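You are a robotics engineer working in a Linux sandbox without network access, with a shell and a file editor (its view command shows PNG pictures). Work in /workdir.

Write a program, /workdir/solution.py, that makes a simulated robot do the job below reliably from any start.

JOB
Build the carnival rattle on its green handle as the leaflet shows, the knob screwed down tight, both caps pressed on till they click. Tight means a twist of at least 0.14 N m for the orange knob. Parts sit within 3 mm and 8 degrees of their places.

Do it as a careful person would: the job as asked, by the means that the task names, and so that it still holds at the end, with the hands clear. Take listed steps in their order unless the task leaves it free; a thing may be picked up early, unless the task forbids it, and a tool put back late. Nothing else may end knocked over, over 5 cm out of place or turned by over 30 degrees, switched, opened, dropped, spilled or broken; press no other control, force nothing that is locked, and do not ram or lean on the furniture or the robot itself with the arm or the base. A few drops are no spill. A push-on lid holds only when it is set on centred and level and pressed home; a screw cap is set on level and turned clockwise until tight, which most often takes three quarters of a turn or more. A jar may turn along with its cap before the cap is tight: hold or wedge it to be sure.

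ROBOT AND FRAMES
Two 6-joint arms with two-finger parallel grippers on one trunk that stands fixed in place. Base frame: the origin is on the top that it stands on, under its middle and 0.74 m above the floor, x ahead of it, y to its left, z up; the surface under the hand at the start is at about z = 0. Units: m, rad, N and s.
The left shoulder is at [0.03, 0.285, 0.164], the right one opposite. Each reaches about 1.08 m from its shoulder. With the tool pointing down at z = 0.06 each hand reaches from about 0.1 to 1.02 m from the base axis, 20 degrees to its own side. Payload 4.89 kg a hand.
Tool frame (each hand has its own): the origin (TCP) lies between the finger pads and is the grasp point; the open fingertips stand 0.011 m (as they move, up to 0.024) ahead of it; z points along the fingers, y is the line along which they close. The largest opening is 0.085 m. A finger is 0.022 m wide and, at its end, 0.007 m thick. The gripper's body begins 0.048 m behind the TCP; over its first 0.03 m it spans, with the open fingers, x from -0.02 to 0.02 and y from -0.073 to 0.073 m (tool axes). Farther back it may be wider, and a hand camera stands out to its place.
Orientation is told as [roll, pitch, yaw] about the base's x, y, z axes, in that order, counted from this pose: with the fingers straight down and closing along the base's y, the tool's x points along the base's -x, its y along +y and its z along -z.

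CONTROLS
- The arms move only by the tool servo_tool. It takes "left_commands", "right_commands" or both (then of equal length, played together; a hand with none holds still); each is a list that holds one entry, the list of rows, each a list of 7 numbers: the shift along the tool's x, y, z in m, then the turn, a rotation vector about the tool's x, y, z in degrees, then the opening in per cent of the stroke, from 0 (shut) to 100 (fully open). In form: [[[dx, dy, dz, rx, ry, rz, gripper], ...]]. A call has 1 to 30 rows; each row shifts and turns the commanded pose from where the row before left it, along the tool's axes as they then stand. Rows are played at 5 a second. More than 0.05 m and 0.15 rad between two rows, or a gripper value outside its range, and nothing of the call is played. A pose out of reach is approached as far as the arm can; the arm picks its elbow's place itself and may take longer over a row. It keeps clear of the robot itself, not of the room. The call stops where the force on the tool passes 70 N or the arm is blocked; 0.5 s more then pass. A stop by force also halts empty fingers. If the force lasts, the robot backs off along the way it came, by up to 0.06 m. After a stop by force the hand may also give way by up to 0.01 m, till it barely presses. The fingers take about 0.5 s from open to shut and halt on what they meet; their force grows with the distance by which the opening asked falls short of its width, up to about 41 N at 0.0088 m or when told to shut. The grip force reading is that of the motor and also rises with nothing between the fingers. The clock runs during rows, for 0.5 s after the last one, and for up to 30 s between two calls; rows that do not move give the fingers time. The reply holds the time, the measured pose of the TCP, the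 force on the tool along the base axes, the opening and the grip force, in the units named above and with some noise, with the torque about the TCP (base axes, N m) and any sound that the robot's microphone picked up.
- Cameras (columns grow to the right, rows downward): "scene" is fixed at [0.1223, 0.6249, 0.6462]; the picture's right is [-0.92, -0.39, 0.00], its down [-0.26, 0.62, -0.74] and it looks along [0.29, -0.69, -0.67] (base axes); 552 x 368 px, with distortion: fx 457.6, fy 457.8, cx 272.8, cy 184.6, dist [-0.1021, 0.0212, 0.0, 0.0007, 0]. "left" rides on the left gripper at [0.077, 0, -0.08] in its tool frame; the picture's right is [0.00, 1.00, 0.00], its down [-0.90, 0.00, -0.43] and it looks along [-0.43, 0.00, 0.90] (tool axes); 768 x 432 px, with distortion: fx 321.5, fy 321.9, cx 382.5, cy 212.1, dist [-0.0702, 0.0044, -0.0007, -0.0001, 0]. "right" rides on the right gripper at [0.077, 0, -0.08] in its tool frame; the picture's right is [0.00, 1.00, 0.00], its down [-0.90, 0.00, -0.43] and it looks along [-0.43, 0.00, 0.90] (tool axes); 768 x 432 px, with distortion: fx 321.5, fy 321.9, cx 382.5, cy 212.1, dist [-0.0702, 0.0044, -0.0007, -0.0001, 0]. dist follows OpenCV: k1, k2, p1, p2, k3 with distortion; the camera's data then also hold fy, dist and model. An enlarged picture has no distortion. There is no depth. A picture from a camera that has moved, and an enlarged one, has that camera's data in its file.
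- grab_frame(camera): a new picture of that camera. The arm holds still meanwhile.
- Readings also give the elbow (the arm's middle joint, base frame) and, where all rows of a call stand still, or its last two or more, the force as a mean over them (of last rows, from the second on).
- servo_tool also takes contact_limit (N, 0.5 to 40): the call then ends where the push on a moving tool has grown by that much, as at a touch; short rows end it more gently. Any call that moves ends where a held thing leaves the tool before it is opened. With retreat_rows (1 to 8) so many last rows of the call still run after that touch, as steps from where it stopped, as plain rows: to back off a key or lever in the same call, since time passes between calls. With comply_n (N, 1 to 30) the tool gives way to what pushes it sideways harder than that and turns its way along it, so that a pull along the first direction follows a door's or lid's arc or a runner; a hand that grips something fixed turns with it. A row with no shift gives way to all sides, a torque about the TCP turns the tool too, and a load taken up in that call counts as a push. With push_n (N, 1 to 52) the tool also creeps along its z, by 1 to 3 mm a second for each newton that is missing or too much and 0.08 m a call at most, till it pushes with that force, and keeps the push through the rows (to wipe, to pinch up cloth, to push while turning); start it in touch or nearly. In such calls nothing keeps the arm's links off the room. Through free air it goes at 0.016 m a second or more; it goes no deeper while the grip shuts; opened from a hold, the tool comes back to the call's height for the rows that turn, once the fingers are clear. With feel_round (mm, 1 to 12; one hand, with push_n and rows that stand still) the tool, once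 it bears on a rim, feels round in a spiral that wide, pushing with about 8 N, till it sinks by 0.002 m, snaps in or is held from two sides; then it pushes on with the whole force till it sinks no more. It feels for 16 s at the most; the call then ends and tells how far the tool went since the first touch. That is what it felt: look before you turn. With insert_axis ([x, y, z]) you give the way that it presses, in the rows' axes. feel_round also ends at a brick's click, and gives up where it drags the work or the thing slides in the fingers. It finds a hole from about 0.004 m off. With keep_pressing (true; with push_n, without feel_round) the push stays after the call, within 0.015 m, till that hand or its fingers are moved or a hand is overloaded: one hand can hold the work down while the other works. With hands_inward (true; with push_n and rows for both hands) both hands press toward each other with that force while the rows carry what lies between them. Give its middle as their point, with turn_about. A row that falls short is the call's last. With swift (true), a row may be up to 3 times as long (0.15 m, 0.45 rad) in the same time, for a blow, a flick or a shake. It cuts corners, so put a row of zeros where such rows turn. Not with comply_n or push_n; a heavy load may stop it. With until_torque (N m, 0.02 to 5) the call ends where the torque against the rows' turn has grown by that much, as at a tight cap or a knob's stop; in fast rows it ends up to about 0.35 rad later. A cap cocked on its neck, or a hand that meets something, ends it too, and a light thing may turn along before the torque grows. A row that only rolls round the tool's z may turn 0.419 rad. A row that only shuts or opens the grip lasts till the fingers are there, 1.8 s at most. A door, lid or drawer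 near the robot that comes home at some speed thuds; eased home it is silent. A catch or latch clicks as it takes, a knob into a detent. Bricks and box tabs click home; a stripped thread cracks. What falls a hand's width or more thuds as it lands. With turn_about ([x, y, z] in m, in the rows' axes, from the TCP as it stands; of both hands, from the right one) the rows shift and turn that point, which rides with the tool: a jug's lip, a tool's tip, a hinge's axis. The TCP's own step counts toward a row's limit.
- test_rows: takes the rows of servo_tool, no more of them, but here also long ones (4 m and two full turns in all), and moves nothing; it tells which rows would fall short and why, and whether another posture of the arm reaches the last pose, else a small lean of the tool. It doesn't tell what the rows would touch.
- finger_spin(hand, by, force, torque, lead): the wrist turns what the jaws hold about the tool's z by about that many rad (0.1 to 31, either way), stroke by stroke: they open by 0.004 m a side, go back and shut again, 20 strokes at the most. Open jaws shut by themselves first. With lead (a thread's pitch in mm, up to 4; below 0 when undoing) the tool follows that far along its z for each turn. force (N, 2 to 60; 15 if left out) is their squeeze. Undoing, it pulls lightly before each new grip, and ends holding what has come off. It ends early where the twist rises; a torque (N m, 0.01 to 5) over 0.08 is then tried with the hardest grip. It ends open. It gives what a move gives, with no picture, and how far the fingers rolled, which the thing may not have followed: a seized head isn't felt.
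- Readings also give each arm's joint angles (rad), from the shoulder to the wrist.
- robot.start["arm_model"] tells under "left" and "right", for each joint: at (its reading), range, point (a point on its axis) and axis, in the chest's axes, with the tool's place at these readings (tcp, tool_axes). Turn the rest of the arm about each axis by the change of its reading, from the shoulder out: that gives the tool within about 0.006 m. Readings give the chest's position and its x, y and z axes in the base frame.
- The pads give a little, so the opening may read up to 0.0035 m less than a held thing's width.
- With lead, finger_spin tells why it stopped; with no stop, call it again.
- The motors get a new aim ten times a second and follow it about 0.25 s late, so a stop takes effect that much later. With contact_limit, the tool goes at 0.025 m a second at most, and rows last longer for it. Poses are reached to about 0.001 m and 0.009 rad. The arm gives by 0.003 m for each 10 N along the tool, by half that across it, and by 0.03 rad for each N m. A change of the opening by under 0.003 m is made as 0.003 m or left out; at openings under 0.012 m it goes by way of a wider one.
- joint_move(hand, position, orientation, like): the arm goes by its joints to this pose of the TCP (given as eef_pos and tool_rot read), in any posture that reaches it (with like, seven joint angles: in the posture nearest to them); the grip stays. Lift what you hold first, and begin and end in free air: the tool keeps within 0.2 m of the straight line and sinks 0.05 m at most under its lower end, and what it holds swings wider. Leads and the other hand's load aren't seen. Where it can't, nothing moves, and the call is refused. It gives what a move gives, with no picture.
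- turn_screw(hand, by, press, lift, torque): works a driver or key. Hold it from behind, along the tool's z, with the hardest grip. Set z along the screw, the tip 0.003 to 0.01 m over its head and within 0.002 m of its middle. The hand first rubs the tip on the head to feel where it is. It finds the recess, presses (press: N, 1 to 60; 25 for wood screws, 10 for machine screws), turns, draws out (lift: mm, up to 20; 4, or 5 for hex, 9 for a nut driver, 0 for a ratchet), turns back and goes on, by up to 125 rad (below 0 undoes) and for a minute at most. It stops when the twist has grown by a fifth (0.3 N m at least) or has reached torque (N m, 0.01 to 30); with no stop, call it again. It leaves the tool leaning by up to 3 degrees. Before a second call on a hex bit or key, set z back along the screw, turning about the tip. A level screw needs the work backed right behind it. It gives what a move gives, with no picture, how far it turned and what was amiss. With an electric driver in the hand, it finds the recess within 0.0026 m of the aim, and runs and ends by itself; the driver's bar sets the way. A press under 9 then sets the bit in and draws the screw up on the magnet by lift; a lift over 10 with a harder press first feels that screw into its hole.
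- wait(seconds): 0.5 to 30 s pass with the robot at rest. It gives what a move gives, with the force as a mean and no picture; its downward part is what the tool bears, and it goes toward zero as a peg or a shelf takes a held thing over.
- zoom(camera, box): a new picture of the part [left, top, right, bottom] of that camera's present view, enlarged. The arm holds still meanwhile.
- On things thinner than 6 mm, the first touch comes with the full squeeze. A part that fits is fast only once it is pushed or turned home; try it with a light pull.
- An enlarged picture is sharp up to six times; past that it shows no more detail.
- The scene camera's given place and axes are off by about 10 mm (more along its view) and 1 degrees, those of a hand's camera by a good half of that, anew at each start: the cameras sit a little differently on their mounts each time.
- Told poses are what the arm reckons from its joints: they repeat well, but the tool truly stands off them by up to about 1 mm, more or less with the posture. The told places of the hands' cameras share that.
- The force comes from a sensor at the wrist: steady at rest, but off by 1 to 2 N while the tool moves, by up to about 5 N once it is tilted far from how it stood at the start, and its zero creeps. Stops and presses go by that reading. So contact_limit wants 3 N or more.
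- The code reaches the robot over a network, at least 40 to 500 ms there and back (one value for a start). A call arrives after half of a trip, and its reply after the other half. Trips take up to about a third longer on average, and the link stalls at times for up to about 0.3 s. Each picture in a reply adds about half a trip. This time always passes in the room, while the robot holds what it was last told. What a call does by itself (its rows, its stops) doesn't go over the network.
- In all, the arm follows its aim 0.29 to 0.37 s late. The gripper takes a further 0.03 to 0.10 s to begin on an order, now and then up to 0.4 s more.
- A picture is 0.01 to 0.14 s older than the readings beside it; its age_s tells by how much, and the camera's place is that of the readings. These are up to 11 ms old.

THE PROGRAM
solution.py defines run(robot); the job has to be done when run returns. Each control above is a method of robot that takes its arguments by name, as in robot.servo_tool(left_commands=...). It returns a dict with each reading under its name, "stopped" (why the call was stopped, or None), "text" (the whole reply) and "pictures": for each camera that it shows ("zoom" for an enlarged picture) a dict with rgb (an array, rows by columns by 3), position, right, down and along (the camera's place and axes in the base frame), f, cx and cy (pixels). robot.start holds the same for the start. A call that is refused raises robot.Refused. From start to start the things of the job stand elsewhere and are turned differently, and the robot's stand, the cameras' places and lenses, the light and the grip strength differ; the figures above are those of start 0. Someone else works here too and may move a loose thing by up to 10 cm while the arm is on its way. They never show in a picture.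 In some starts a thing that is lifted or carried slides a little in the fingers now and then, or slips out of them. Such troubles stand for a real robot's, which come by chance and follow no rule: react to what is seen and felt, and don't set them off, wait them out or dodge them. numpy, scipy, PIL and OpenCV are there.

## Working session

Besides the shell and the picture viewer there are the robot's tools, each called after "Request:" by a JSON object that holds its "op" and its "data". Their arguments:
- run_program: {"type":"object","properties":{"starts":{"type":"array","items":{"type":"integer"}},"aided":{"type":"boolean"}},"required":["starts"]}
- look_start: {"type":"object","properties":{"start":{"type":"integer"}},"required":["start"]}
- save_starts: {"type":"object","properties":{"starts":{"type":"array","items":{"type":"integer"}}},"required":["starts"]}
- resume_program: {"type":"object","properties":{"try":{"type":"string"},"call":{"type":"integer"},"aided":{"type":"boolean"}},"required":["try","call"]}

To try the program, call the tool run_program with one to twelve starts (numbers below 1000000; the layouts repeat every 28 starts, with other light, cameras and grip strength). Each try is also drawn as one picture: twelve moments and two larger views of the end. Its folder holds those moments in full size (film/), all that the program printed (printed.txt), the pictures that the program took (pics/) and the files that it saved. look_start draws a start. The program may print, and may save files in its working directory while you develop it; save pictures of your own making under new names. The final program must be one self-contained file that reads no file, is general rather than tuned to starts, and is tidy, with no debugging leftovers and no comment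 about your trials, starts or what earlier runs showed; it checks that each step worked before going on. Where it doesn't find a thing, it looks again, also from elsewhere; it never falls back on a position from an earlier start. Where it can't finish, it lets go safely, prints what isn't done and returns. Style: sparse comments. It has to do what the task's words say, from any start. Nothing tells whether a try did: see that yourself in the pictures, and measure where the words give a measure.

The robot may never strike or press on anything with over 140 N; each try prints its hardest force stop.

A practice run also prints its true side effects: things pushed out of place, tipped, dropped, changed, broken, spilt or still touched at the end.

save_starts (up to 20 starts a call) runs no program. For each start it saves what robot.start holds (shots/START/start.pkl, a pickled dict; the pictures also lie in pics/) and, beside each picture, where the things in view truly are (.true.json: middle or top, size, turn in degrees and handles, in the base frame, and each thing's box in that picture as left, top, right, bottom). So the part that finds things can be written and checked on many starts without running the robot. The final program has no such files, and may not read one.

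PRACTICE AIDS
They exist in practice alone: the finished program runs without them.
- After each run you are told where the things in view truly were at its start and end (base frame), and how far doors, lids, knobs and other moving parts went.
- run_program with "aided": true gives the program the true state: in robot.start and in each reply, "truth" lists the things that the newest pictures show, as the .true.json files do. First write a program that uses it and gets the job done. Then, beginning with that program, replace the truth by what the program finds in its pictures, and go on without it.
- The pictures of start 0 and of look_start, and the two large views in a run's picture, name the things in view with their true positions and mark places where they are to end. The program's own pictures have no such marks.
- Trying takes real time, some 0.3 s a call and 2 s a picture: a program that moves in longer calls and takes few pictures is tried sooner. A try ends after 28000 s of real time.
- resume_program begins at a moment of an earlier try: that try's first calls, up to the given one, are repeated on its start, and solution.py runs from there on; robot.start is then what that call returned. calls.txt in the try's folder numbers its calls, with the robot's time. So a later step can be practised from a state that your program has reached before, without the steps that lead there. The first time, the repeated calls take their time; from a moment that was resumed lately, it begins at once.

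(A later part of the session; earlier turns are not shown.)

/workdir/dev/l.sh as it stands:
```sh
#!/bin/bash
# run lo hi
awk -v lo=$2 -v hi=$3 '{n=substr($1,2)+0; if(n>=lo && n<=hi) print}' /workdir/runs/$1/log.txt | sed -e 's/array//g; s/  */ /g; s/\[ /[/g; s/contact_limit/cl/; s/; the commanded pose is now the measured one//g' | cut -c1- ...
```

Request:
{"op": "run_program", "data": {"starts": [23,24,25,26,27,2], "aided": true}}

```text
start 23: the program ran to its end; ended at 542 s after 307 calls; force stops 0; side effects: none; picture: runs/023_start23/film.png
truly, at the start (base frame, m): blue side plate middle [0.418, 0.272, 0.04], turned -90.0 degrees; yellow cog middle [0.261, -0.043, 0.023], turned -53.0 degrees; purple slotted block middle [0.266, 0.307, 0.023], turned -11.0 degrees; thin wooden tongue middle [0.418, 0.08, 0.026], turned -90.0 degrees; red checked side plate middle [0.418, -0.108, 0.022], turned -90.0 degrees; white washer middle [0.348, -0.055, 0.021], turned -90.0 degrees; orange knob middle [0.336, 0.052, 0.02], turned 125.0 degrees; pink cap middle [0.256, 0.044, 0.017], turned -91.0 degrees; pink cap middle [0.348, -0.119, 0.017], turned -52.0 degrees; rattle leaflet middle [0.626, 0.161, 0.133], turned -92.0 degrees; rattle work board middle [0.343, 0.08, 0.05], turned -90.0 degrees
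truly, at the end (base frame, m): blue side plate middle [0.288, 0.077, 0.117], turned -90.0 degrees; yellow cog middle [0.288, 0.135, 0.114], turned 0.0 degrees; purple slotted block middle [0.288, 0.016, 0.114], turned -90.0 degrees; thin wooden tongue middle [0.253, 0.034, 0.022], turned -90.0 degrees; red checked side plate middle [0.418, -0.108, 0.022], turned -90.0 degrees; white washer middle [0.348, -0.055, 0.021], turned -90.0 degrees; orange knob middle [0.336, 0.052, 0.02], turned 125.0 degrees; pink cap middle [0.278, -0.115, 0.017], turned -93.0 degrees; pink cap middle [0.348, -0.119, 0.017], turned -52.0 degrees; red tape gun middle [0.187, -0.686, 0.029], turned 10.0 degrees; carton leaflet middle [0.527, -0.97, 0.133], turned -90.0 degrees; folded teal t-shirt middle [0.313, -0.455, 0.031], turned -89.0 degrees; brown carton left top flap middle [0.278, -0.86, 0.008], turned to 0.0 degrees (shut 90.0, open 0.0); folded teal t-shirt middle [0.323, -0.451, 0.01], turned -91.0 degrees
truly, parts that move: brown carton left top flap turns from 90 (shut) to 0 (open) degrees: 0 at the start, 0 to 0 on the way, 0 at the end
dropped block at call 129 z 214
[130] Trying again: the block slipped out of the fingers
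dropped tongue at call 179 z 216
[180] Trying again: the tongue slipped out of the fingers
[198] Trying again: there is no way to take the tongue
[216] Trying again: there is no way to take the tongue
[234] Trying again: there is no way to take the tongue
[252] Trying again: there is no way to take the tongue
[270] Trying again: there is no way to take the tongue
[288] Trying again: there is no way to take the tongue
[306] Trying again: there is no way to take the tongue
[306] Giving up (too many tries). Not fitted: tongue, checked plate, washer, knob, first cap, second cap
[307] end 542 s, cpu 137

start 24: the program ran to its end; ended at 1054 s after 513 calls; force stops 0; side effects: none; picture: runs/023_start24/film.png
truly, at the start (base frame, m): blue side plate middle [0.368, 0.072, 0.04], turned -90.0 degrees; yellow cog middle [0.311, -0.056, 0.023], turned 4.0 degrees; purple slotted block middle [0.217, 0.123, 0.023], turned -154.0 degrees; thin wooden tongue middle [0.368, -0.12, 0.026], turned -90.0 degrees; red checked side plate middle [0.368, -0.308, 0.022], turned -90.0 degrees; white washer middle [0.298, -0.255, 0.021], turned -90.0 degrees; orange knob middle [0.334, -0.164, 0.02], turned -155.0 degrees; rattle leaflet middle [0.559, -0.036, 0.133], turned -84.0 degrees; teal painting t-shirt middle [0.52, -0.614, 0.036], its own corners (two of the hem, then the upper outer ends) [[0.599, -0.61, 0.005], [0.527, -0.618, 0.005], [0.471, -0.516, 0.005], [0.575, -0.691, 0.005]], the middle of its top edge [0.436, -0.591, 0.009], 20% lying open; shirt basket middle [0.523, -0.605, 0.045], turned 90.0 degrees; rattle handle middle [0.238, -0.065, 0.082], turned -90.0 degrees; rattle work board middle [0.293, -0.12, 0.05], turned -90.0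 degrees; folded teal t-shirt middle [0.263, -0.655, 0.031], turned -89.0 degrees
truly, at the end (base frame, m): blue side plate middle [0.238, -0.123, 0.117], turned -89.0 degrees; purple slotted block middle [0.239, -0.182, 0.114], turned -89.0 degrees; red checked side plate middle [0.238, -0.123, 0.129], turned -89.0 degrees; orange knob middle [0.238, -0.065, 0.147], turned 89.0 degrees; pink cap middle [0.249, -0.184, 0.139], turned 2.0 degrees; pink cap middle [0.226, -0.206, 0.017], turned 155.0 degrees; teal painting t-shirt middle [0.52, -0.614, 0.036], its own corners (two of the hem, then the upper outer ends) [[0.599, -0.61, 0.005], [0.527, -0.618, 0.005], [0.471, -0.516, 0.005], [0.575, -0.691, 0.005]], the middle of its top edge [0.436, -0.591, 0.009], 20% lying open; shirt basket middle [0.523, -0.605, 0.045], turned 90.0 degrees; folded teal t-shirt middle [0.263, -0.655, 0.031], turned -89.0 degrees; folded teal t-shirt middle [0.273, -0.651, 0.01], turned -91.0 degrees
dropped cog at call 158 z 110
[159] Trying again: the cog slipped out of the fingers
[182] Trying again: the cog is no longer where it was
dropped block at call 238 z 214
[239] Trying again: the block slipped out of the fingers
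dropped checked plate at call 317 z 175
[318] Trying again: the checked plate slipped out of the fingers
dropped knob at call 393 z 195
[394] Trying again: the knob slipped out of the fingers
[449] Trying again: there is no way to take the second cap
[458] Trying again: there is no way to take the second cap
[467] Trying again: there is no way to take the second cap
[476] Trying again: there is no way to take the second cap
[485] Trying again: there is no way to take the second cap
[494] Trying again: there is no way to take the second cap
[503] Trying again: there is no way to take the second cap
[512] Trying again: there is no way to take the second cap
[512] Giving up (too many tries). Not fitted: second cap
[513] end 1054 s, cpu 146

start 25: the program ran to its end; ended at 872 s after 396 calls; force stops 0; side effects: none; picture: runs/023_start25/film.png
truly, at the start (base frame, m): blue side plate middle [0.368, 0.072, 0.04], turned -90.0 degrees; yellow cog middle [0.258, 0.017, 0.023], turned -113.0 degrees; purple slotted block middle [0.281, 0.197, 0.019], turned -126.0 degrees; thin wooden tongue middle [0.368, -0.12, 0.026], turned -90.0 degrees; red checked side plate middle [0.368, -0.308, 0.022], turned -90.0 degrees; white washer middle [0.298, -0.255, 0.021], turned -90.0 degrees; orange knob middle [0.325, -0.134, 0.02], turned -170.0 degrees; pink cap middle [0.209, -0.097, 0.017], turned -162.0 degrees; pink cap middle [0.204, -0.272, 0.017], turned 14.0 degrees; rattle leaflet middle [0.554, -0.116, 0.133], turned -87.0 degrees; teal painting t-shirt middle [0.52, -0.614, 0.036], its own corners (two of the hem, then the upper outer ends) [[0.599, -0.61, 0.005], [0.527, -0.618, 0.005], [0.471, -0.516, 0.005], [0.575, -0.691, 0.005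]], the middle of its top edge [0.436, -0.591, 0.009], 20% lying open; shirt basket middle [0.523, -0.605, 0.045], turned 90.0 degrees; folded teal t-shirt middle [0.263, -0.655, 0.031], turned -89.0 degrees; folded teal t-shirt middle [0.273, -0.651, 0.01], turned -91.0 degrees; rattle handle middle [0.238, -0.065, 0.082], turned -90.0 degrees
truly, at the end (base frame, m): blue side plate middle [0.239, -0.122, 0.117], turned -90.0 degrees; yellow cog middle [0.238, -0.065, 0.114], turned -92.0 degrees; purple slotted block middle [0.239, -0.182, 0.114], turned -90.0 degrees; thin wooden tongue middle [0.239, -0.136, 0.113], turned -90.0 degrees; red checked side plate middle [0.239, -0.123, 0.129], turned -90.0 degrees; white washer middle [0.238, -0.065, 0.134], turned -69.0 degrees; orange knob middle [0.238, -0.065, 0.147], turned -11.0 degrees; pink cap middle [0.25, -0.184, 0.139], turned -155.0 degrees; pink cap middle [0.229, -0.184, 0.139], turned 27.0 degrees; teal painting t-shirt middle [0.52, -0.614, 0.036], its own corners (two of the hem, then the upper outer ends) [[0.599, -0.61, 0.005], [0.527, -0.618, 0.005], [0.471, -0.516, 0.005], [0.575, -0.691, 0.005]], the middle of its top edge [0.436, -0.591, 0.009], 20% lying open; shirt basket middle [0.523, -0.605, 0.045], turned 90.0 degrees; folded teal t-shirt middle [0.263, -0.655, 0.031], turned -89.0 degrees; folded teal t-shirt middle [0.273, -0.651, 0.01], turned -91.0 degrees
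dropped cog at call 108 z 184
[109] Trying again: the cog slipped out of the fingers
dropped washer at call 243 z 208
[244] Trying again: the washer slipped out of the fingers
dropped knob at call 292 z 211
[293] Trying again: the knob slipped out of the fingers
[396] end 872 s, cpu 116

start 26: the program ran to its end; ended at 645 s after 328 calls; force stops 0; side effects: none; picture: runs/023_start26/film.png
truly, at the start (base frame, m): blue side plate middle [0.368, 0.122, 0.04], turned -90.0 degrees; yellow cog middle [0.324, 0.01, 0.023], turned 179.0 degrees; purple slotted block middle [0.279, 0.198, 0.023], turned -25.0 degrees; thin wooden tongue middle [0.368, -0.07, 0.026], turned -90.0 degrees; red checked side plate middle [0.368, -0.258, 0.022], turned -90.0 degrees; white washer middle [0.298, -0.205, 0.021], turned -90.0 degrees; orange knob middle [0.334, -0.139, 0.02], turned -173.0 degrees; pink cap middle [0.295, -0.133, 0.017], turned -4.0 degrees; pink cap middle [0.345, -0.081, 0.017], turned 48.0 degrees; rattle leaflet middle [0.574, -0.066, 0.133], turned -89.0 degrees; teal painting t-shirt middle [0.52, -0.564, 0.036], its own corners (two of the hem, then the upper outer ends) [[0.599, -0.56, 0.005], [0.527, -0.568, 0.005], [0.471, -0.466, 0.005], [0.575, -0.641, 0.005]], the middle of its top edge [0.436, -0.541, 0.009], 20% lying open; shirt basket middle [0.523, -0.555, 0.045], turned 90.0 degrees; rattle work board middle [0.293, -0.07, 0.05], turned -90.0 degrees; rattle handle middle [0.238, -0.015, 0.082], turned -90.0 degrees
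truly, at the end (base frame, m): blue side plate middle [0.239, -0.072, 0.117], turned -90.0 degrees; yellow cog middle [0.238, -0.015, 0.114], turned 90.0 degrees; purple slotted block middle [0.239, -0.133, 0.114], turned -90.0 degrees; thin wooden tongue middle [0.239, -0.086, 0.113], turned 90.0 degrees; red checked side plate middle [0.238, -0.072, 0.129], turned -90.0 degrees; white washer middle [0.238, -0.014, 0.134], turned -83.0 degrees; orange knob middle [0.238, -0.014, 0.147], turned 180.0 degrees; pink cap middle [0.228, -0.134, 0.139], turned -172.0 degrees; pink cap middle [0.249, -0.134, 0.139], turned -13.0 degrees; teal painting t-shirt middle [0.52, -0.564, 0.036], its own corners (two of the hem, then the upper outer ends) [[0.599, -0.56, 0.005], [0.527, -0.568, 0.005], [0.471, -0.466, 0.005], [0.575, -0.641, 0.005]], the middle of its top edge [0.436, -0.541, 0.009], 20% lying open; shirt basket middle [0.523, -0.555, 0.045], turned 90.0 degrees; folded teal t-shirt middle [0.263, -0.605, 0.031], turned -89.0 degrees; folded teal t-shirt middle [0.273, -0.601, 0.01], turned -91.0 degrees
[95] Trying again: the block is no longer where it was
[142] Trying again: the tongue slipped out of the fingers
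[328] end 645 s, cpu 40

start 27: the program ran to its end; ended at 658 s after 333 calls; force stops 0; side effects: none; picture: runs/023_start27/film.png
truly, at the start (base frame, m): blue side plate middle [0.418, 0.172, 0.04], turned -90.0 degrees; yellow cog middle [0.268, -0.129, 0.023], turned -132.0 degrees; purple slotted block middle [0.252, 0.137, 0.023], turned 15.0 degrees; thin wooden tongue middle [0.418, -0.02, 0.026], turned -90.0 degrees; red checked side plate middle [0.418, -0.208, 0.022], turned -90.0 degrees; white washer middle [0.348, -0.155, 0.021], turned -90.0 degrees; orange knob middle [0.335, -0.062, 0.02], turned 151.0 degrees; pink cap middle [0.269, -0.027, 0.017], turned -35.0 degrees; pink cap middle [0.265, -0.196, 0.017], turned 2.0 degrees; rattle leaflet middle [0.613, -0.012, 0.133], turned -84.0 degrees; teal painting t-shirt middle [0.57, -0.514, 0.036], its own corners (two of the hem, then the upper outer ends) [[0.649, -0.51, 0.005], [0.577, -0.518, 0.005], [0.521, -0.416, 0.005], [0.625, -0.591, 0.005]], the middle of its top edge [0.486, -0.491, 0.009], 20% lying open; shirt basket middle [0.573, -0.505, 0.045], turned 90.0 degrees; rattle handle middle [0.288, 0.035, 0.082], turned -90.0 degrees; rattle work board middle [0.343, -0.02, 0.05], turned -90.0 degrees
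truly, at the end (base frame, m): blue side plate middle [0.288, -0.024, 0.117], turned -90.0 degrees; yellow cog middle [0.288, 0.035, 0.114], turned -90.0 degrees; purple slotted block middle [0.288, -0.084, 0.114], turned -90.0 degrees; thin wooden tongue middle [0.238, -0.065, 0.013], turned -91.0 degrees; red checked side plate middle [0.418, -0.208, 0.022], turned -90.0 degrees; white washer middle [0.348, -0.155, 0.021], turned -90.0 degrees; orange knob middle [0.335, -0.062, 0.02], turned 151.0 degrees; pink cap middle [0.327, 0.145, 0.017], turned -13.0 degrees; pink cap middle [0.265, -0.196, 0.017], turned 2.0 degrees; folded teal t-shirt middle [0.313, -0.555, 0.031], turned -89.0 degrees; folded teal t-shirt middle [0.323, -0.551, 0.01], turned -91.0 degrees; teal painting t-shirt middle [0.57, -0.514, 0.036], its own corners (two of the hem, then the upper outer ends) [[0.649, -0.51, 0.005], [0.577, -0.518, 0.005], [0.521, -0.416, 0.005], [0.625, -0.591, 0.005]], the middle of its top edge [0.486, -0.491, 0.009], 20% lying open; red tape gun middle [0.187, -0.786, 0.029], turned 10.0 degrees; shirt basket middle [0.573, -0.505, 0.045], turned 90.0 degrees
dropped cog at call 97 z 143
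[98] Trying again: the cog slipped out of the fingers
[117] Trying again: the cog is no longer where it was
dropped tongue at call 197 z 215
[198] Trying again: the tongue slipped out of the fingers
[226] Trying again: there is no way to take the tongue
[242] Trying again: there is no way to take the tongue
[258] Trying again: there is no way to take the tongue
[274] Trying again: there is no way to take the tongue
[296] Trying again: there is no way to take the tongue
[312] Trying again: there is no way to take the tongue
[332] Trying again: there is no way to take the tongue
[332] Giving up (too many tries). Not fitted: tongue, checked plate, washer, knob, first cap, second cap
[333] end 658 s, cpu 129

start 2: the program ran to its end; ended at 820 s after 390 calls; force stops 0; side effects: none; picture: runs/023_start2/film.png
truly, at the start (base frame, m): blue side plate middle [0.418, 0.172, 0.04], turned -90.0 degrees; yellow cog middle [0.288, 0.174, 0.023], turned -131.0 degrees; purple slotted block middle [0.479, -0.04, 0.019], turned -90.0 degrees; thin wooden tongue middle [0.418, -0.02, 0.026], turned -90.0 degrees; red checked side plate middle [0.418, -0.208, 0.022], turned -90.0 degrees; white washer middle [0.348, -0.155, 0.021], turned -90.0 degrees; orange knob middle [0.339, -0.083, 0.02], turned 52.0 degrees; pink cap middle [0.35, 0.056, 0.017], turned 154.0 degrees; pink cap middle [0.283, -0.21, 0.017], turned -90.0 degrees; rattle leaflet middle [0.617, 0.07, 0.133], turned -93.0 degrees; rattle handle middle [0.288, 0.035, 0.082], turned -90.0 degrees; rattle work board middle [0.343, -0.02, 0.05], turned -90.0 degrees; teal painting t-shirt middle [0.57, -0.514, 0.036], its own corners (two of the hem, then the upper outer ends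) [[0.649, -0.51, 0.005], [0.577, -0.518, 0.005], [0.521, -0.416, 0.005], [0.625, -0.591, 0.005]], the middle of its top edge [0.486, -0.491, 0.009], 20% lying open; shirt basket middle [0.573, -0.505, 0.045], turned 90.0 degrees
truly, at the end (base frame, m): blue side plate middle [0.288, -0.024, 0.117], turned -90.0 degrees; yellow cog middle [0.288, 0.035, 0.114], turned -180.0 degrees; purple slotted block middle [0.288, -0.083, 0.114], turned -90.0 degrees; thin wooden tongue middle [0.288, -0.035, 0.113], turned -90.0 degrees; red checked side plate middle [0.288, -0.024, 0.129], turned -90.0 degrees; white washer middle [0.288, 0.034, 0.134], turned -66.0 degrees; orange knob middle [0.288, 0.035, 0.147], turned -59.0 degrees; pink cap middle [0.299, -0.085, 0.139], turned -113.0 degrees; pink cap middle [0.072, -0.15, 0.007], turned 107.0 degrees; folded teal t-shirt middle [0.313, -0.555, 0.031], turned -89.0 degrees; folded teal t-shirt middle [0.323, -0.551, 0.01], turned -91.0 degrees; teal painting t-shirt middle [0.57, -0.514, 0.036], its own corners (two of the hem, then the upper outer ends) [[0.649, -0.51, 0.005], [0.577, -0.518, 0.005], [0.521, -0.416, 0.005], [0.625, -0.591, 0.005]], the middle of its top edge [0.486, -0.491, 0.009], 20% lying open; red tape gun middle [0.187, -0.786, 0.029], turned 10.0 degrees; shirt basket middle [0.573, -0.505, 0.045], turned 90.0 degrees
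dropped first cap at call 244 z 211
[245] Trying again: the first cap slipped out of the fingers
[296] Trying again: the second cap is no longer where it was
[307] Trying again: the second cap is no longer where it was
[318] Trying again: the second cap is no longer where it was
[333] Trying again: the second cap is no longer where it was
[344] Trying again: the second cap is no longer where it was
[355] Trying again: the second cap is no longer where it was
[366] Trying again: the second cap is no longer where it was
dropped second cap at call 388 z 212
[389] Trying again: the second cap slipped out of the fingers
[389] Giving up (too many tries). Not fitted: second cap
[390] end 820 s, cpu 67
```

```bash
cd /workdir; for r in 23 24 27 2 25; do echo == $r; grep -E "DROP|TRUTH|TROUBLE|\] study|\] plan " runs/023_start$r/log.txt | grep -vE "study (blue|cog|block|checked|washer|knob|first|second|tongue).*(11[3-5]|99|12[89]|13[0-9]|14[0-9])\.[0-9 ]*\]\), \(" | sed -e 's/array//g; s/  */ /g; s/\[ /[/g' | cut -c1-150 | awk '!(/no way/ && c++>0)' | uniq -f2 | head -48; done
```

```text
== 23
[38 46s] plan left cost 0.63 heading/lean [(-60, 6), (-60, 6)] tilt 0 bite 6.3 open 10
[61 98s] plan left cost 0.34 heading/lean [(-90, 0), (-90, 0)] tilt 0 bite 9.5 open 10
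[91 151s] study blue plate (([58.45, -0.05, 99.19]), ([0. , -0.3, 0.3]), 0)
[93 156s] plan right cost 0.38 heading/lean [(37, 0), (90, 0)] tilt 0 bite 18.0 open 10
[116 200s] study cog (([-0.61, -0.09, 114.13]), ([0. , 0.1, 0.2]), 0)
[118 205s] plan left cost 0.48 heading/lean [(-11, 6), (-90, 6)] tilt 0 bite 17.0 open 10
[129 229s] DROP block [271.4 177.5 213.8]
[130 230s] TROUBLE the block slipped out of the fingers
[132 232s] TRUTH purple slotted block [-86.98 -17.16 22.8 ] {'yaw': -32.0, 'tilt': 0, 'foot_top_z': [0.011, 0.035]}
[142 238s] study block (([-86.5 , -17.4 , 23.66]), ([0. , 0.1, 57.5]), 0)
[143 238s] plan left cost 0.12 heading/lean [(-33, 0), (-90, 0)] tilt 0 bite 16.0 open 10
[166 283s] study block (([118.57, 0.26, 114.88]), ([-0.1, -0.3, 0.4]), 0)
[167 283s] plan left cost 0.52 heading/lean [(-90, 0), (-90, 0)] tilt 0 bite 16.0 open 10
[179 308s] DROP tongue [253.5 46.6 216. ]
[180 309s] TROUBLE the tongue slipped out of the fingers
[182 312s] TRUTH thin wooden tongue [101.04 -34.97 21.8 ] {'yaw': -90.0, 'tilt': 0, 'foot_top_z': [0.011, 0.034]}
[192 323s] study tongue None
[196 332s] study tongue (([100.14, -34.61, 22.77]), ([-0.1, 1. , -179.8]), 1)
[198 342s] TROUBLE there is no way to take the tongue
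[200 347s] TRUTH thin wooden tongue [101.04 -34.97 21.8 ] {'yaw': -90.0, 'tilt': 0, 'foot_top_z': [0.011, 0.034]}
[210 357s] study tongue None
[214 365s] study tongue (([100.45, -34.73, 22.56]), ([0.4, 0.2, 0.3]), 0)
[218 380s] TRUTH thin wooden tongue [101.04 -34.97 21.8 ] {'yaw': -90.0, 'tilt': 0, 'foot_top_z': [0.011, 0.034]}
[228 390s] study tongue None
[232 398s] study tongue (([100.47, -34.84, 22.4 ]), ([-0.5, 0.1, 0.3]), 1)
[236 413s] TRUTH thin wooden tongue [101.04 -34.97 21.8 ] {'yaw': -90.0, 'tilt': 0, 'foot_top_z': [0.011, 0.034]}
[246 423s] study tongue None
[250 431s] study tongue (([100.35, -34.75, 23.01]), ([0.4, 1.2, -179.8]), 1)
[254 447s] TRUTH thin wooden tongue [101.04 -34.97 21.8 ] {'yaw': -90.0, 'tilt': 0, 'foot_top_z': [0.011, 0.034]}
[264 457s] study tongue None
[268 465s] study tongue (([100.36, -34.83, 22.49]), ([0.1, 1. , -179.7]), 1)
[272 480s] TRUTH thin wooden tongue [101.04 -34.97 21.8 ] {'yaw': -90.0, 'tilt': 0, 'foot_top_z': [0.011, 0.034]}
[282 490s] study tongue None
[286 498s] study tongue (([100.39, -34.8 , 22.58]), ([-0.3, 0.9, -179.7]), 1)
[290 512s] TRUTH thin wooden tongue [101.04 -34.97 21.8 ] {'yaw': -90.0, 'tilt': 0, 'foot_top_z': [0.011, 0.034]}
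[300 523s] study tongue None
[304 530s] study tongue (([100.52, -34.95, 22.79]), ([-0.5, 0.1, 0.3]), 1)
== 24
[41 68s] plan right cost 0.11 heading/lean [(90, 0), (30, 0)] tilt 0 bite 7.0 open 10
[123 134s] plan left cost 0.32 heading/lean [(-90, 0), (-90, 0)] tilt 0 bite 9.5 open 10
[148 194s] study blue plate (([57.49, 0.4 , 99.29]), ([0. , -0.2, 0.3]), 0)
[150 200s] plan right cost 0.55 heading/lean [(49, 0), (45, 0)] tilt 0 bite 18.0 open 10
[158 224s] DROP cog [316.2 -50. 110.1]
[159 225s] TROUBLE the cog slipped out of the fingers
[164 232s] TRUTH yellow cog [-16.03 78.22 22.91] {'yaw': 11.0, 'tilt': 0, 'foot_top_z': [0.011, 0.035]}
[174 239s] study cog (([-16.12, 78.24, 23.38]), ([0.1, 0.1, 101.6]), 0)
[178 246s] plan right cost 0.4 heading/lean [(57, 0), (45, 0)] tilt 0 bite 18.0 open 10
[182 259s] TROUBLE the cog is no longer where it was
[187 267s] TRUTH yellow cog [-86.03 86.21 22.91] {'yaw': -5.0, 'tilt': 0, 'foot_top_z': [0.011, 0.035]}
[197 275s] study cog (([-86. , 86.15, 22.84]), ([0. , 0.1, 85.1]), 0)
[201 281s] plan right cost 0.21 heading/lean [(-5, 0), (90, 0)] tilt 0 bite 18.0 open 10
[223 327s] study cog (([-0.5 , 0.25, 114.16]), ([0. , 0.1, 0.4]), 0)
[225 332s] plan left cost 0.25 heading/lean [(-64, 0), (0, 0)] tilt 0 bite 16.0 open 10
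[238 363s] DROP block [268.3 -182.6 214.2]
[239 365s] TROUBLE the block slipped out of the fingers
[241 366s] TRUTH purple slotted block [62.97 51.25 22.91] {'yaw': -81.0, 'tilt': 180, 'foot_top_z': [0.011, 0.035]}
[250 372s] study block (([62.6 , 50.78, 23.45]), ([-0. , 0. , 9.4]), 0)
[255 386s] plan right cost 1.1 heading/lean [(9, 14), (0, 14)] tilt 0 bite 18.1 open 10
[279 430s] study block (([117.38, 1.39, 114.62]), ([-0. , -0. , 0.6]), 0)
[280 430s] plan right cost 0.56 heading/lean [(90, 0), (91, 0)] tilt 0 bite 16.0 open 10
[307 481s] study tongue (([69.71, 0.98, 113.14]), ([-0.3, 0.3, 0.7]), 0)
[308 481s] plan right cost 0.17 heading/lean [(90, 0), (90, 0)] tilt 0 bite 9.5 open 10
[317 504s] DROP checked plate [368.5 -307.6 174.7]
[318 506s] TROUBLE the checked plate slipped out of the fingers
[321 510s] TRUTH red checked side plate [242.95 130.29 21.91] {'yaw': -90.0, 'tilt': 0, 'foot_top_z': [0.019, 0.025]}
[329 514s] plan right cost 0.17 heading/lean [(90, 0), (90, 0)] tilt 0 bite 9.5 open 10
[355 564s] study checked plate (([57.4 , 0.69, 129.62]), ([0.1, 0.1, 0.6]), 0)
[356 564s] plan right cost 1.89 heading/lean [(90, 0), (45, 0)] tilt 0 bite 4.0 open 10
[378 605s] study washer (([-0.34, 0.43, 134.37]), ([-0.5, 0.4, -0.2]), 1)
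[379 605s] plan right cost 0.45 heading/lean [(160, 0), (45, 0)] tilt 0 bite 11.0 open 10
[393 638s] DROP knob [237.9 -65.6 195. ]
[394 640s] TROUBLE the knob slipped out of the fingers
[397 644s] TRUTH orange knob [-0.01 0.23 149.91] {'yaw': 89.0, 'tilt': 0, 'foot_top_z': [0.141, 0.159]}
[402 649s] study knob (([-0.68, 0.06, 149.34]), ([0.2, 0.6, 89.7]), 1)
[418 762s] plan left cost 0.49 heading/lean [(-45, 0), (-15, 0)] tilt 0 bite 7.0 open 10
[441 812s] study first cap (([119.7 , 11.29, 139.45]), ([0.2, -0.5, -1.7]), 1)
[449 838s] TROUBLE there is no way to take the second cap
== 27
[38 56s] plan left cost 0.46 heading/lean [(-68, 0), (-45, 0)] tilt 0 bite 7.0 open 10
[59 115s] plan left cost 0.23 heading/lean [(-90, 0), (-90, 0)] tilt 0 bite 9.5 open 10
[86 170s] study blue plate (([58.52, 0.29, 99.17]), ([0.2, -0.1, 0.2]), 0)
[88 176s] plan right cost 1.08 heading/lean [(93, 14), (45, 14)] tilt 0 bite 19.3 open 10
[97 202s] DROP cog [269.1 -150.2 142.7]
[98 204s] TROUBLE the cog slipped out of the fingers
[101 209s] TRUTH yellow cog [180.81 -19.69 23.12] {'yaw': -132.0, 'tilt': 0, 'foot_top_z': [0.011, 0.035]}
[112 217s] study cog (([179.78, -18.71, 23.73]), ([0.1, -0. , 138. ]), 0)
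[113 217s] plan right cost 0.39 heading/lean [(48, 0), (90, 0)] tilt 0 bite 18.0 open 10
[117 234s] TROUBLE the cog is no longer where it was
[122 242s] TRUTH yellow cog [221.79 16.33 23.12] {'yaw': -125.0, 'tilt': 0, 'foot_top_z': [0.011, 0.035]}
[133 251s] study cog (([221.43, 16.75, 23.96]), ([0. , 0.1, 144.6]), 0)
[134 251s] plan right cost 0.14 heading/lean [(55, 0), (90, 0)] tilt 0 bite 18.0 open 10
[158 306s] study cog (([-0.37, 0.87, 114.32]), ([0.1, -0. , -0.1]), 0)
[160 311s] plan left cost 0.22 heading/lean [(15, 0), (-90, 0)] tilt 0 bite 16.0 open 10
[184 364s] study block (([119.12, -0. , 114.36]), ([-0. , -0.3, 0.2]), 0)
[185 364s] plan left cost 0.52 heading/lean [(-90, 0), (-90, 0)] tilt 0 bite 16.0 open 10
[197 392s] DROP tongue [270.7 -38.6 215. ]
[198 394s] TROUBLE the tongue slipped out of the fingers
[200 397s] TRUTH thin wooden tongue [99.82 -49.72 13.12] {'yaw': -91.0, 'tilt': 90, 'foot_top_z': [0.011, 0.014]}
[210 410s] study tongue None
[222 437s] study tongue (([100.33, -49.49, 17.71]), ([0.4, 123.1, 130.1]), 87)
[226 451s] TROUBLE there is no way to take the tongue
[228 456s] TRUTH thin wooden tongue [99.82 -49.72 13.12] {'yaw': -91.0, 'tilt': 90, 'foot_top_z': [0.011, 0.014]}
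[238 469s] study tongue (([100.5 , -49.35, 12.21]), ([1.2, 128.8, 125.1]), 88)
[244 487s] TRUTH thin wooden tongue [99.82 -49.72 13.12] {'yaw': -91.0, 'tilt': 90, 'foot_top_z': [0.011, 0.014]}
[254 500s] study tongue (([100.1 , -49.45, 12.3 ]), ([93.7, -0.3, -0.9]), 86)
[260 519s] TRUTH thin wooden tongue [99.82 -49.72 13.12] {'yaw': -91.0, 'tilt': 90, 'foot_top_z': [0.011, 0.014]}
[270 532s] study tongue (([100.2 , -49.56, 14.33]), ([98.1, -0.5, -0.7]), 82)
[276 547s] TRUTH thin wooden tongue [99.82 -49.72 13.12] {'yaw': -91.0, 'tilt': 90, 'foot_top_z': [0.011, 0.014]}
[286 560s] study tongue None
[294 578s] study tongue (([61.86, -7.5 , 85.06]), ([91.4, -13.3, 12.9]), 88)
[298 593s] TRUTH thin wooden tongue [99.82 -49.72 13.12] {'yaw': -91.0, 'tilt': 90, 'foot_top_z': [0.011, 0.014]}
[308 606s] study tongue (([100.3 , -49.71, 13.34]), ([1.2, 117.4, 135.7]), 82)
[314 621s] TRUTH thin wooden tongue [99.82 -49.72 13.12] {'yaw': -91.0, 'tilt': 90, 'foot_top_z': [0.011, 0.014]}
[324 634s] study tongue None
[328 643s] study tongue (([79.48, -4.42, 86.77]), ([86.7, -16.6, 9.1]), 88)
== 2
[40 60s] study block (([75.7 , 190.88, 20.04]), ([-25.8, 0.2, 0.4]), 26)
[41 60s] plan left cost 0.33 heading/lean [(-90, 0), (-90, 0)] tilt 0 bite 9.5 open 10
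[68 124s] study blue plate (([58.36, -0.19, 99.58]), ([0.2, -0.2, 0.1]), 0)
[69 124s] plan left cost 0.19 heading/lean [(-41, 0), (-90, 0)] tilt 0 bite 18.0 open 10
[92 171s] study cog (([-0.57, 0.55, 114.31]), ([0.1, 0.2, -0.1]), 0)
[93 171s] plan left cost 1.14 heading/lean [(1, 12), (0, 14)] tilt 0 bite 18.1 open 10
[119 221s] study block (([117.84, -0.85, 114.99]), ([0.1, -0.1, 0.1]), 0)
[120 221s] plan left cost 0.51 heading/lean [(-90, 0), (-90, 0)] tilt 0 bite 16.0 open 10
[149 273s] study tongue (([68.9 , -0.72, 113.65]), ([0. , 0.4, -0.5]), 0)
[151 279s] plan right cost 0.21 heading/lean [(90, 0), (90, 0)] tilt 0 bite 9.5 open 10
[175 325s] study checked plate (([57.45, -0.39, 129.81]), ([0.2, -0.1, -0.4]), 0)
[176 325s] plan right cost 1.89 heading/lean [(0, 0), (45, 0)] tilt 0 bite 4.0 open 10
[199 366s] study washer (([-0.2 , 0.52, 134.73]), ([-0.3, 0. , -0.1]), 0)
[200 366s] plan right cost 1.33 heading/lean [(157, 21), (45, 21)] tilt 0 bite 9.2 open 10
[222 412s] study knob (([-0.15, 0.3 , 149.53]), ([-0.3, -0.3, 0.6]), 0)
[233 512s] plan right cost 0.53 heading/lean [(38, 0), (30, 0)] tilt 0 bite 7.0 open 10
[244 536s] DROP first cap [288. -178. 211.3]
[245 538s] TROUBLE the first cap slipped out of the fingers
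[247 540s] TRUTH pink cap [-20.65 62.17 16.81] {'yaw': 154.0, 'tilt': 0, 'foot_top_z': [0.011, 0.023]}
[247 540s] TRUTH pink cap [175.6 -77.88 5.81] {'yaw': -91.0, 'tilt': 180, 'foot_top_z': [0.0, 0.012]}
[252 545s] study first cap None
[260 562s] study first cap (([-21.04, 62.48, 16.63]), ([-0.2, -0.1, 88.7]), 0)
[262 568s] plan left cost 1.73 heading/lean [(-121, 6), (-30, 6)] tilt 0 bite 6.3 open 10
[285 615s] study first cap (([120.02, 10.23, 139.36]), ([0.1, -0.5, 0.7]), 0)
[292 632s] plan right cost 0.98 heading/lean [(0, 0), (45, 0)] tilt 0 bite 7.0 open 10
[296 645s] TROUBLE the second cap is no longer where it was
[303 653s] plan right cost 0.98 heading/lean [(0, 0), (45, 0)] tilt 0 bite 7.0 open 10
[307 665s] TROUBLE the second cap is no longer where it was
[314 674s] plan right cost 0.98 heading/lean [(0, 0), (45, 0)] tilt 0 bite 7.0 open 10
[318 686s] TROUBLE the second cap is no longer where it was
[328 698s] study second cap (([176.42, -77.75, 5.37]), ([-3.1, -2.1, 90.4]), 3)
[329 698s] plan right cost 0.94 heading/lean [(1, 3), (45, 0)] tilt 0 bite 6.4 open 10
[333 713s] TROUBLE the second cap is no longer where it was
[340 722s] plan right cost 0.98 heading/lean [(0, 0), (45, 0)] tilt 0 bite 7.0 open 10
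[344 734s] TROUBLE the second cap is no longer where it was
[351 741s] plan right cost 0.84 heading/lean [(0, 0), (30, 0)] tilt 0 bite 7.0 open 10
[355 754s] TROUBLE the second cap is no longer where it was
[362 761s] plan right cost 0.98 heading/lean [(0, 0), (45, 0)] tilt 0 bite 7.0 open 10
[366 774s] TROUBLE the second cap is no longer where it was
[376 786s] study second cap (([175.08, -77.31, 8.28]), ([-0.2, -0.2, 89.7]), 0)
[377 786s] plan right cost 0.98 heading/lean [(0, 0), (45, 0)] tilt 0 bite 7.0 open 10
[388 814s] DROP second cap [218.7 -128.6 212.2]
[389 816s] TROUBLE the second cap slipped out of the fingers
== 25
[40 60s] study block (([-261.59, 43.86, 19.77]), ([5. , -15.8, -34.5]), 16)
[42 72s] plan right cost 1.65 heading/lean [(67, 14), (60, 14)] tilt 0 bite 5.2 open 10
[66 131s] plan left cost 0.52 heading/lean [(-90, 0), (-90, 0)] tilt 0 bite 9.5 open 10
[92 182s] study blue plate (([58.69, 0.53, 98.89]), ([0.2, -0.1, 0.1]), 0)
[93 182s] plan left cost 0.13 heading/lean [(-68, 0), (-45, 0)] tilt 0 bite 18.0 open 10
[108 211s] DROP cog [239.5 -62.9 184. ]
[109 213s] TROUBLE the cog slipped out of the fingers
[112 217s] TRUTH yellow cog [-0.63 0.26 114.04] {'yaw': -90.0, 'tilt': 0, 'foot_top_z': [0.102, 0.126]}
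[122 224s] study block (([-261.54, 43.87, 19.72]), ([5. , -15.8, -34.5]), 16)
[126 234s] study cog None
[141 306s] TRUTH yellow cog [-0.63 0.26 114.04] {'yaw': -90.0, 'tilt': 0, 'foot_top_z': [0.102, 0.126]}
[145 311s] study cog (([-0.99, 1.27, 113.97]), ([0.1, 0.2, 89.8]), 0)
[147 319s] plan left cost 0.19 heading/lean [(-35, 16), (0, 0)] tilt 0 bite 16.0 open 10
[174 376s] study block (([118.17, 1.58, 114.77]), ([-0.1, 0. , -0.1]), 0)
[175 376s] plan right cost 0.6 heading/lean [(90, 0), (91, 0)] tilt 0 bite 16.0 open 10
[205 429s] study tongue (([71.26, 1.79, 113.65]), ([0.7, -0. , 0.2]), 1)
[206 429s] plan right cost 0.17 heading/lean [(90, 0), (90, 0)] tilt 0 bite 9.5 open 10
[232 476s] study checked plate (([57. , 1.41, 129.98]), ([0.2, 0. , 0. ]), 0)
[233 476s] plan right cost 1.96 heading/lean [(0, 0), (45, 0)] tilt 0 bite 4.0 open 10
[243 498s] DROP washer [238.1 -64.2 207.7]
[244 500s] TROUBLE the washer slipped out of the fingers
[247 503s] TRUTH white washer [35.39 12.2 135.04] {'yaw': -53.0, 'tilt': 0, 'foot_top_z': [0.132, 0.137]}
[255 509s] study washer (([34.86, 12.85, 134.84]), ([-0.2, 0.6, 90.8]), 1)
[256 509s] plan right cost 2.99 heading/lean [(61, 1), (45, 0)] tilt 0 bite 2.3 open 10
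[281 557s] study washer (([-1.35, 1.34, 134.65]), ([1.1, 0.4, 0.1]), 1)
[282 557s] plan right cost 0.58 heading/lean [(175, 0), (45, 0)] tilt 0 bite 11.0 open 10
[292 585s] DROP knob [287.1 -102.7 211.1]
[293 586s] TROUBLE the knob slipped out of the fingers
[295 590s] TRUTH orange knob [45.47 58.18 20.04] {'yaw': 130.0, 'tilt': 0, 'foot_top_z': [0.011, 0.029]}
[301 595s] study knob (([44.97, 59.53, 20.61]), ([-0.2, -0.1, 100.2]), 0)
[302 595s] plan right cost 1.34 heading/lean [(175, 14), (45, 14)] tilt 0 bite 10.4 open 10
[325 645s] study knob (([-0.38, 1.23, 149.28]), ([-0.3, 0.3, 19.6]), 0)
[339 757s] plan left cost 0.53 heading/lean [(-45, 0), (-30, 0)] tilt 0 bite 7.0 open 10
[362 805s] study first cap (([119.64, 12.67, 139.55]), ([0.7, -0.5, -0.9]), 1)
[368 817s] plan right cost 1.56 heading/lean [(30, 10), (45, 10)] tilt 0 bite 6.9 open 10
[390 856s] study second cap (([119.78, -8.73, 139.64]), ([-0.6, -0.4, 1.6]), 1)
```

```bash
cd /workdir && dev/l.sh 023_start2 245 335 170 | grep -E "fit [0-9]+ .*cap|TROUBLE|glance (first|second)|study" | head -50; cat dev/v.py; python3 dev/v.py 023_start2 247 260 3
```

```text
[245 538s] TROUBLE the first cap slipped out of the fingers
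[248 540s] fit 248 scan/glance:second cap 0.69 148 (([175.62, -77.78, 6.03]), ([-0.03, -0.01, 97.19]))
[248 540s] glance second cap (([175.62, -77.78, 6.03]), ([-0. , -0. , 89.7]), 0)
[248 540s] >>> study:first cap
[252 545s] fit 250 scan/study:first cap 0.56 137 (([174.73, -77.35, 6.82]), ([14.76, -1.92, 89.6 ]))
[252 545s] fit 252 scan/study:first cap 0.56 104 (([174.73, -77.35, 6.82]), ([14.76, -1.92, 89.6 ]))
[252 545s] study first cap None
[252 545s] >>> study:first cap
[256 553s] fit 254 scan/study:first cap 0.0 166 (([216.96, -6.95, 58.88]), ([-40.52, -122.52, -115.6 ]))
[256 553s] fit 256 scan/study:first cap 0.0 162 (([216.96, -6.95, 58.88]), ([-40.52, -122.52, -115.6 ]))
[256 553s] study first cap None
[256 553s] >>> study:first cap
[260 562s] fit 258 scan/study:first cap 0.96 147 (([-21.03, 62.46, 16.63]), ([-0.18, -0.04, 96.2 ]))
[260 562s] fit 260 scan/study:first cap 0.96 118 (([-21.03, 62.46, 16.63]), ([-0.18, -0.04, 96.2 ]))
[260 562s] study first cap (([-21.04, 62.48, 16.63]), ([-0.2, -0.1, 88.7]), 0)
[266 584s] fit 266 grasp:first cap/glance:first cap 0.97 146 (([-21.12, 62.75, 16.91]), ([-0.21, -0.06, 88.7 ]))
[266 584s] glance first cap (([-21.12, 62.75, 16.91]), ([-0.2, -0.1, 88.7]), 0)
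[275 600s] fit 275 set_on:first cap/sight_guide:first cap:blue plate 0.91 98 (([58.13, -0.82, 99.38]), ([0.09, -0.16, 0.17]))
[276 600s] fit 276 set_on:first cap/measure_hold 0.8 127 (([103.04, 20.56, 191. ]), ([-0.13, -0.4 , 0.33]))
[281 610s] >>> study:first cap
[285 615s] fit 283 confirm:first cap/study:first cap 0.91 147 (([120.27, 10.69, 139.36]), ([0.05, -0.47, 0.67]))
[285 615s] fit 285 confirm:first cap/study:first cap 0.91 147 (([120.27, 10.69, 139.36]), ([0.05, -0.47, 0.67]))
[285 615s] study first cap (([120.02, 10.23, 139.36]), ([0.1, -0.5, 0.7]), 0)
[296 645s] fit 296 grasp:second cap/glance:second cap 0.48 147 (([175.53, -77.47, 6.28]), ([-0. , 0.01, 89.69]))
[296 645s] glance second cap None
[296 645s] TROUBLE the second cap is no longer where it was
[302 653s] fit 302 scan/glance:second cap 0.63 147 (([175.58, -77.19, 6. ]), ([0. , -0.01, 97.19]))
[302 653s] glance second cap (([175.58, -77.19, 6. ]), ([0. , -0. , 89.7]), 0)
[307 665s] fit 307 grasp:second cap/glance:second cap 0.48 147 (([175.48, -76.91, 6.13]), ([0.01, -0. , 89.69]))
[307 665s] glance second cap None
[307 665s] TROUBLE the second cap is no longer where it was
[313 674s] fit 313 scan/glance:second cap 0.63 147 (([175.5 , -77.55, 6. ]), ([-0. , 0. , 97.19]))
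[313 674s] glance second cap (([175.5 , -77.55, 6. ]), ([-0. , -0. , 89.7]), 0)
[318 686s] fit 318 grasp:second cap/glance:second cap 0.5 147 (([175.45, -77.27, 6.18]), ([0. , 0. , 89.69]))
[318 686s] glance second cap None
[318 686s] TROUBLE the second cap is no longer where it was
[324 694s] fit 324 scan/glance:second cap 0.6 147 (([174.41, -77.81, 5.99]), ([0.01, -0.01, 97.19]))
[324 694s] glance second cap None
[324 694s] >>> study:second cap
[328 698s] fit 326 scan/study:second cap 0.77 147 (([176.6 , -77.94, 5.37]), ([-3.12, -2.11, 90.44]))
[328 698s] fit 328 scan/study:second cap 0.77 147 (([176.6 , -77.94, 5.37]), ([-3.12, -2.11, 90.44]))
[328 698s] study second cap (([176.42, -77.75, 5.37]), ([-3.1, -2.1, 90.4]), 3)
[333 713s] fit 333 grasp:second cap/glance:second cap 0.44 147 (([175.62, -76.84, 5.42]), ([-3.11, -2.08, 90.44]))
[333 713s] glance second cap None
[333 713s] TROUBLE the second cap is no longer where it was
import sys,glob
sys.path.insert(0,'/workdir/dev');from mont import mont
run=sys.argv[1];lo,hi=int(sys.argv[2]),int(sys.argv[3]);c=int(sys.argv[4]) if len(sys.argv)>4 else 3
f=[x for x in sorted(glob.glob(f'/workdir/runs/{run}/v*.jpg')) if lo<=int(x[-8:-4])<=hi]
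mont(f,cols=c,scale=min(1,2/c),label=False)
```

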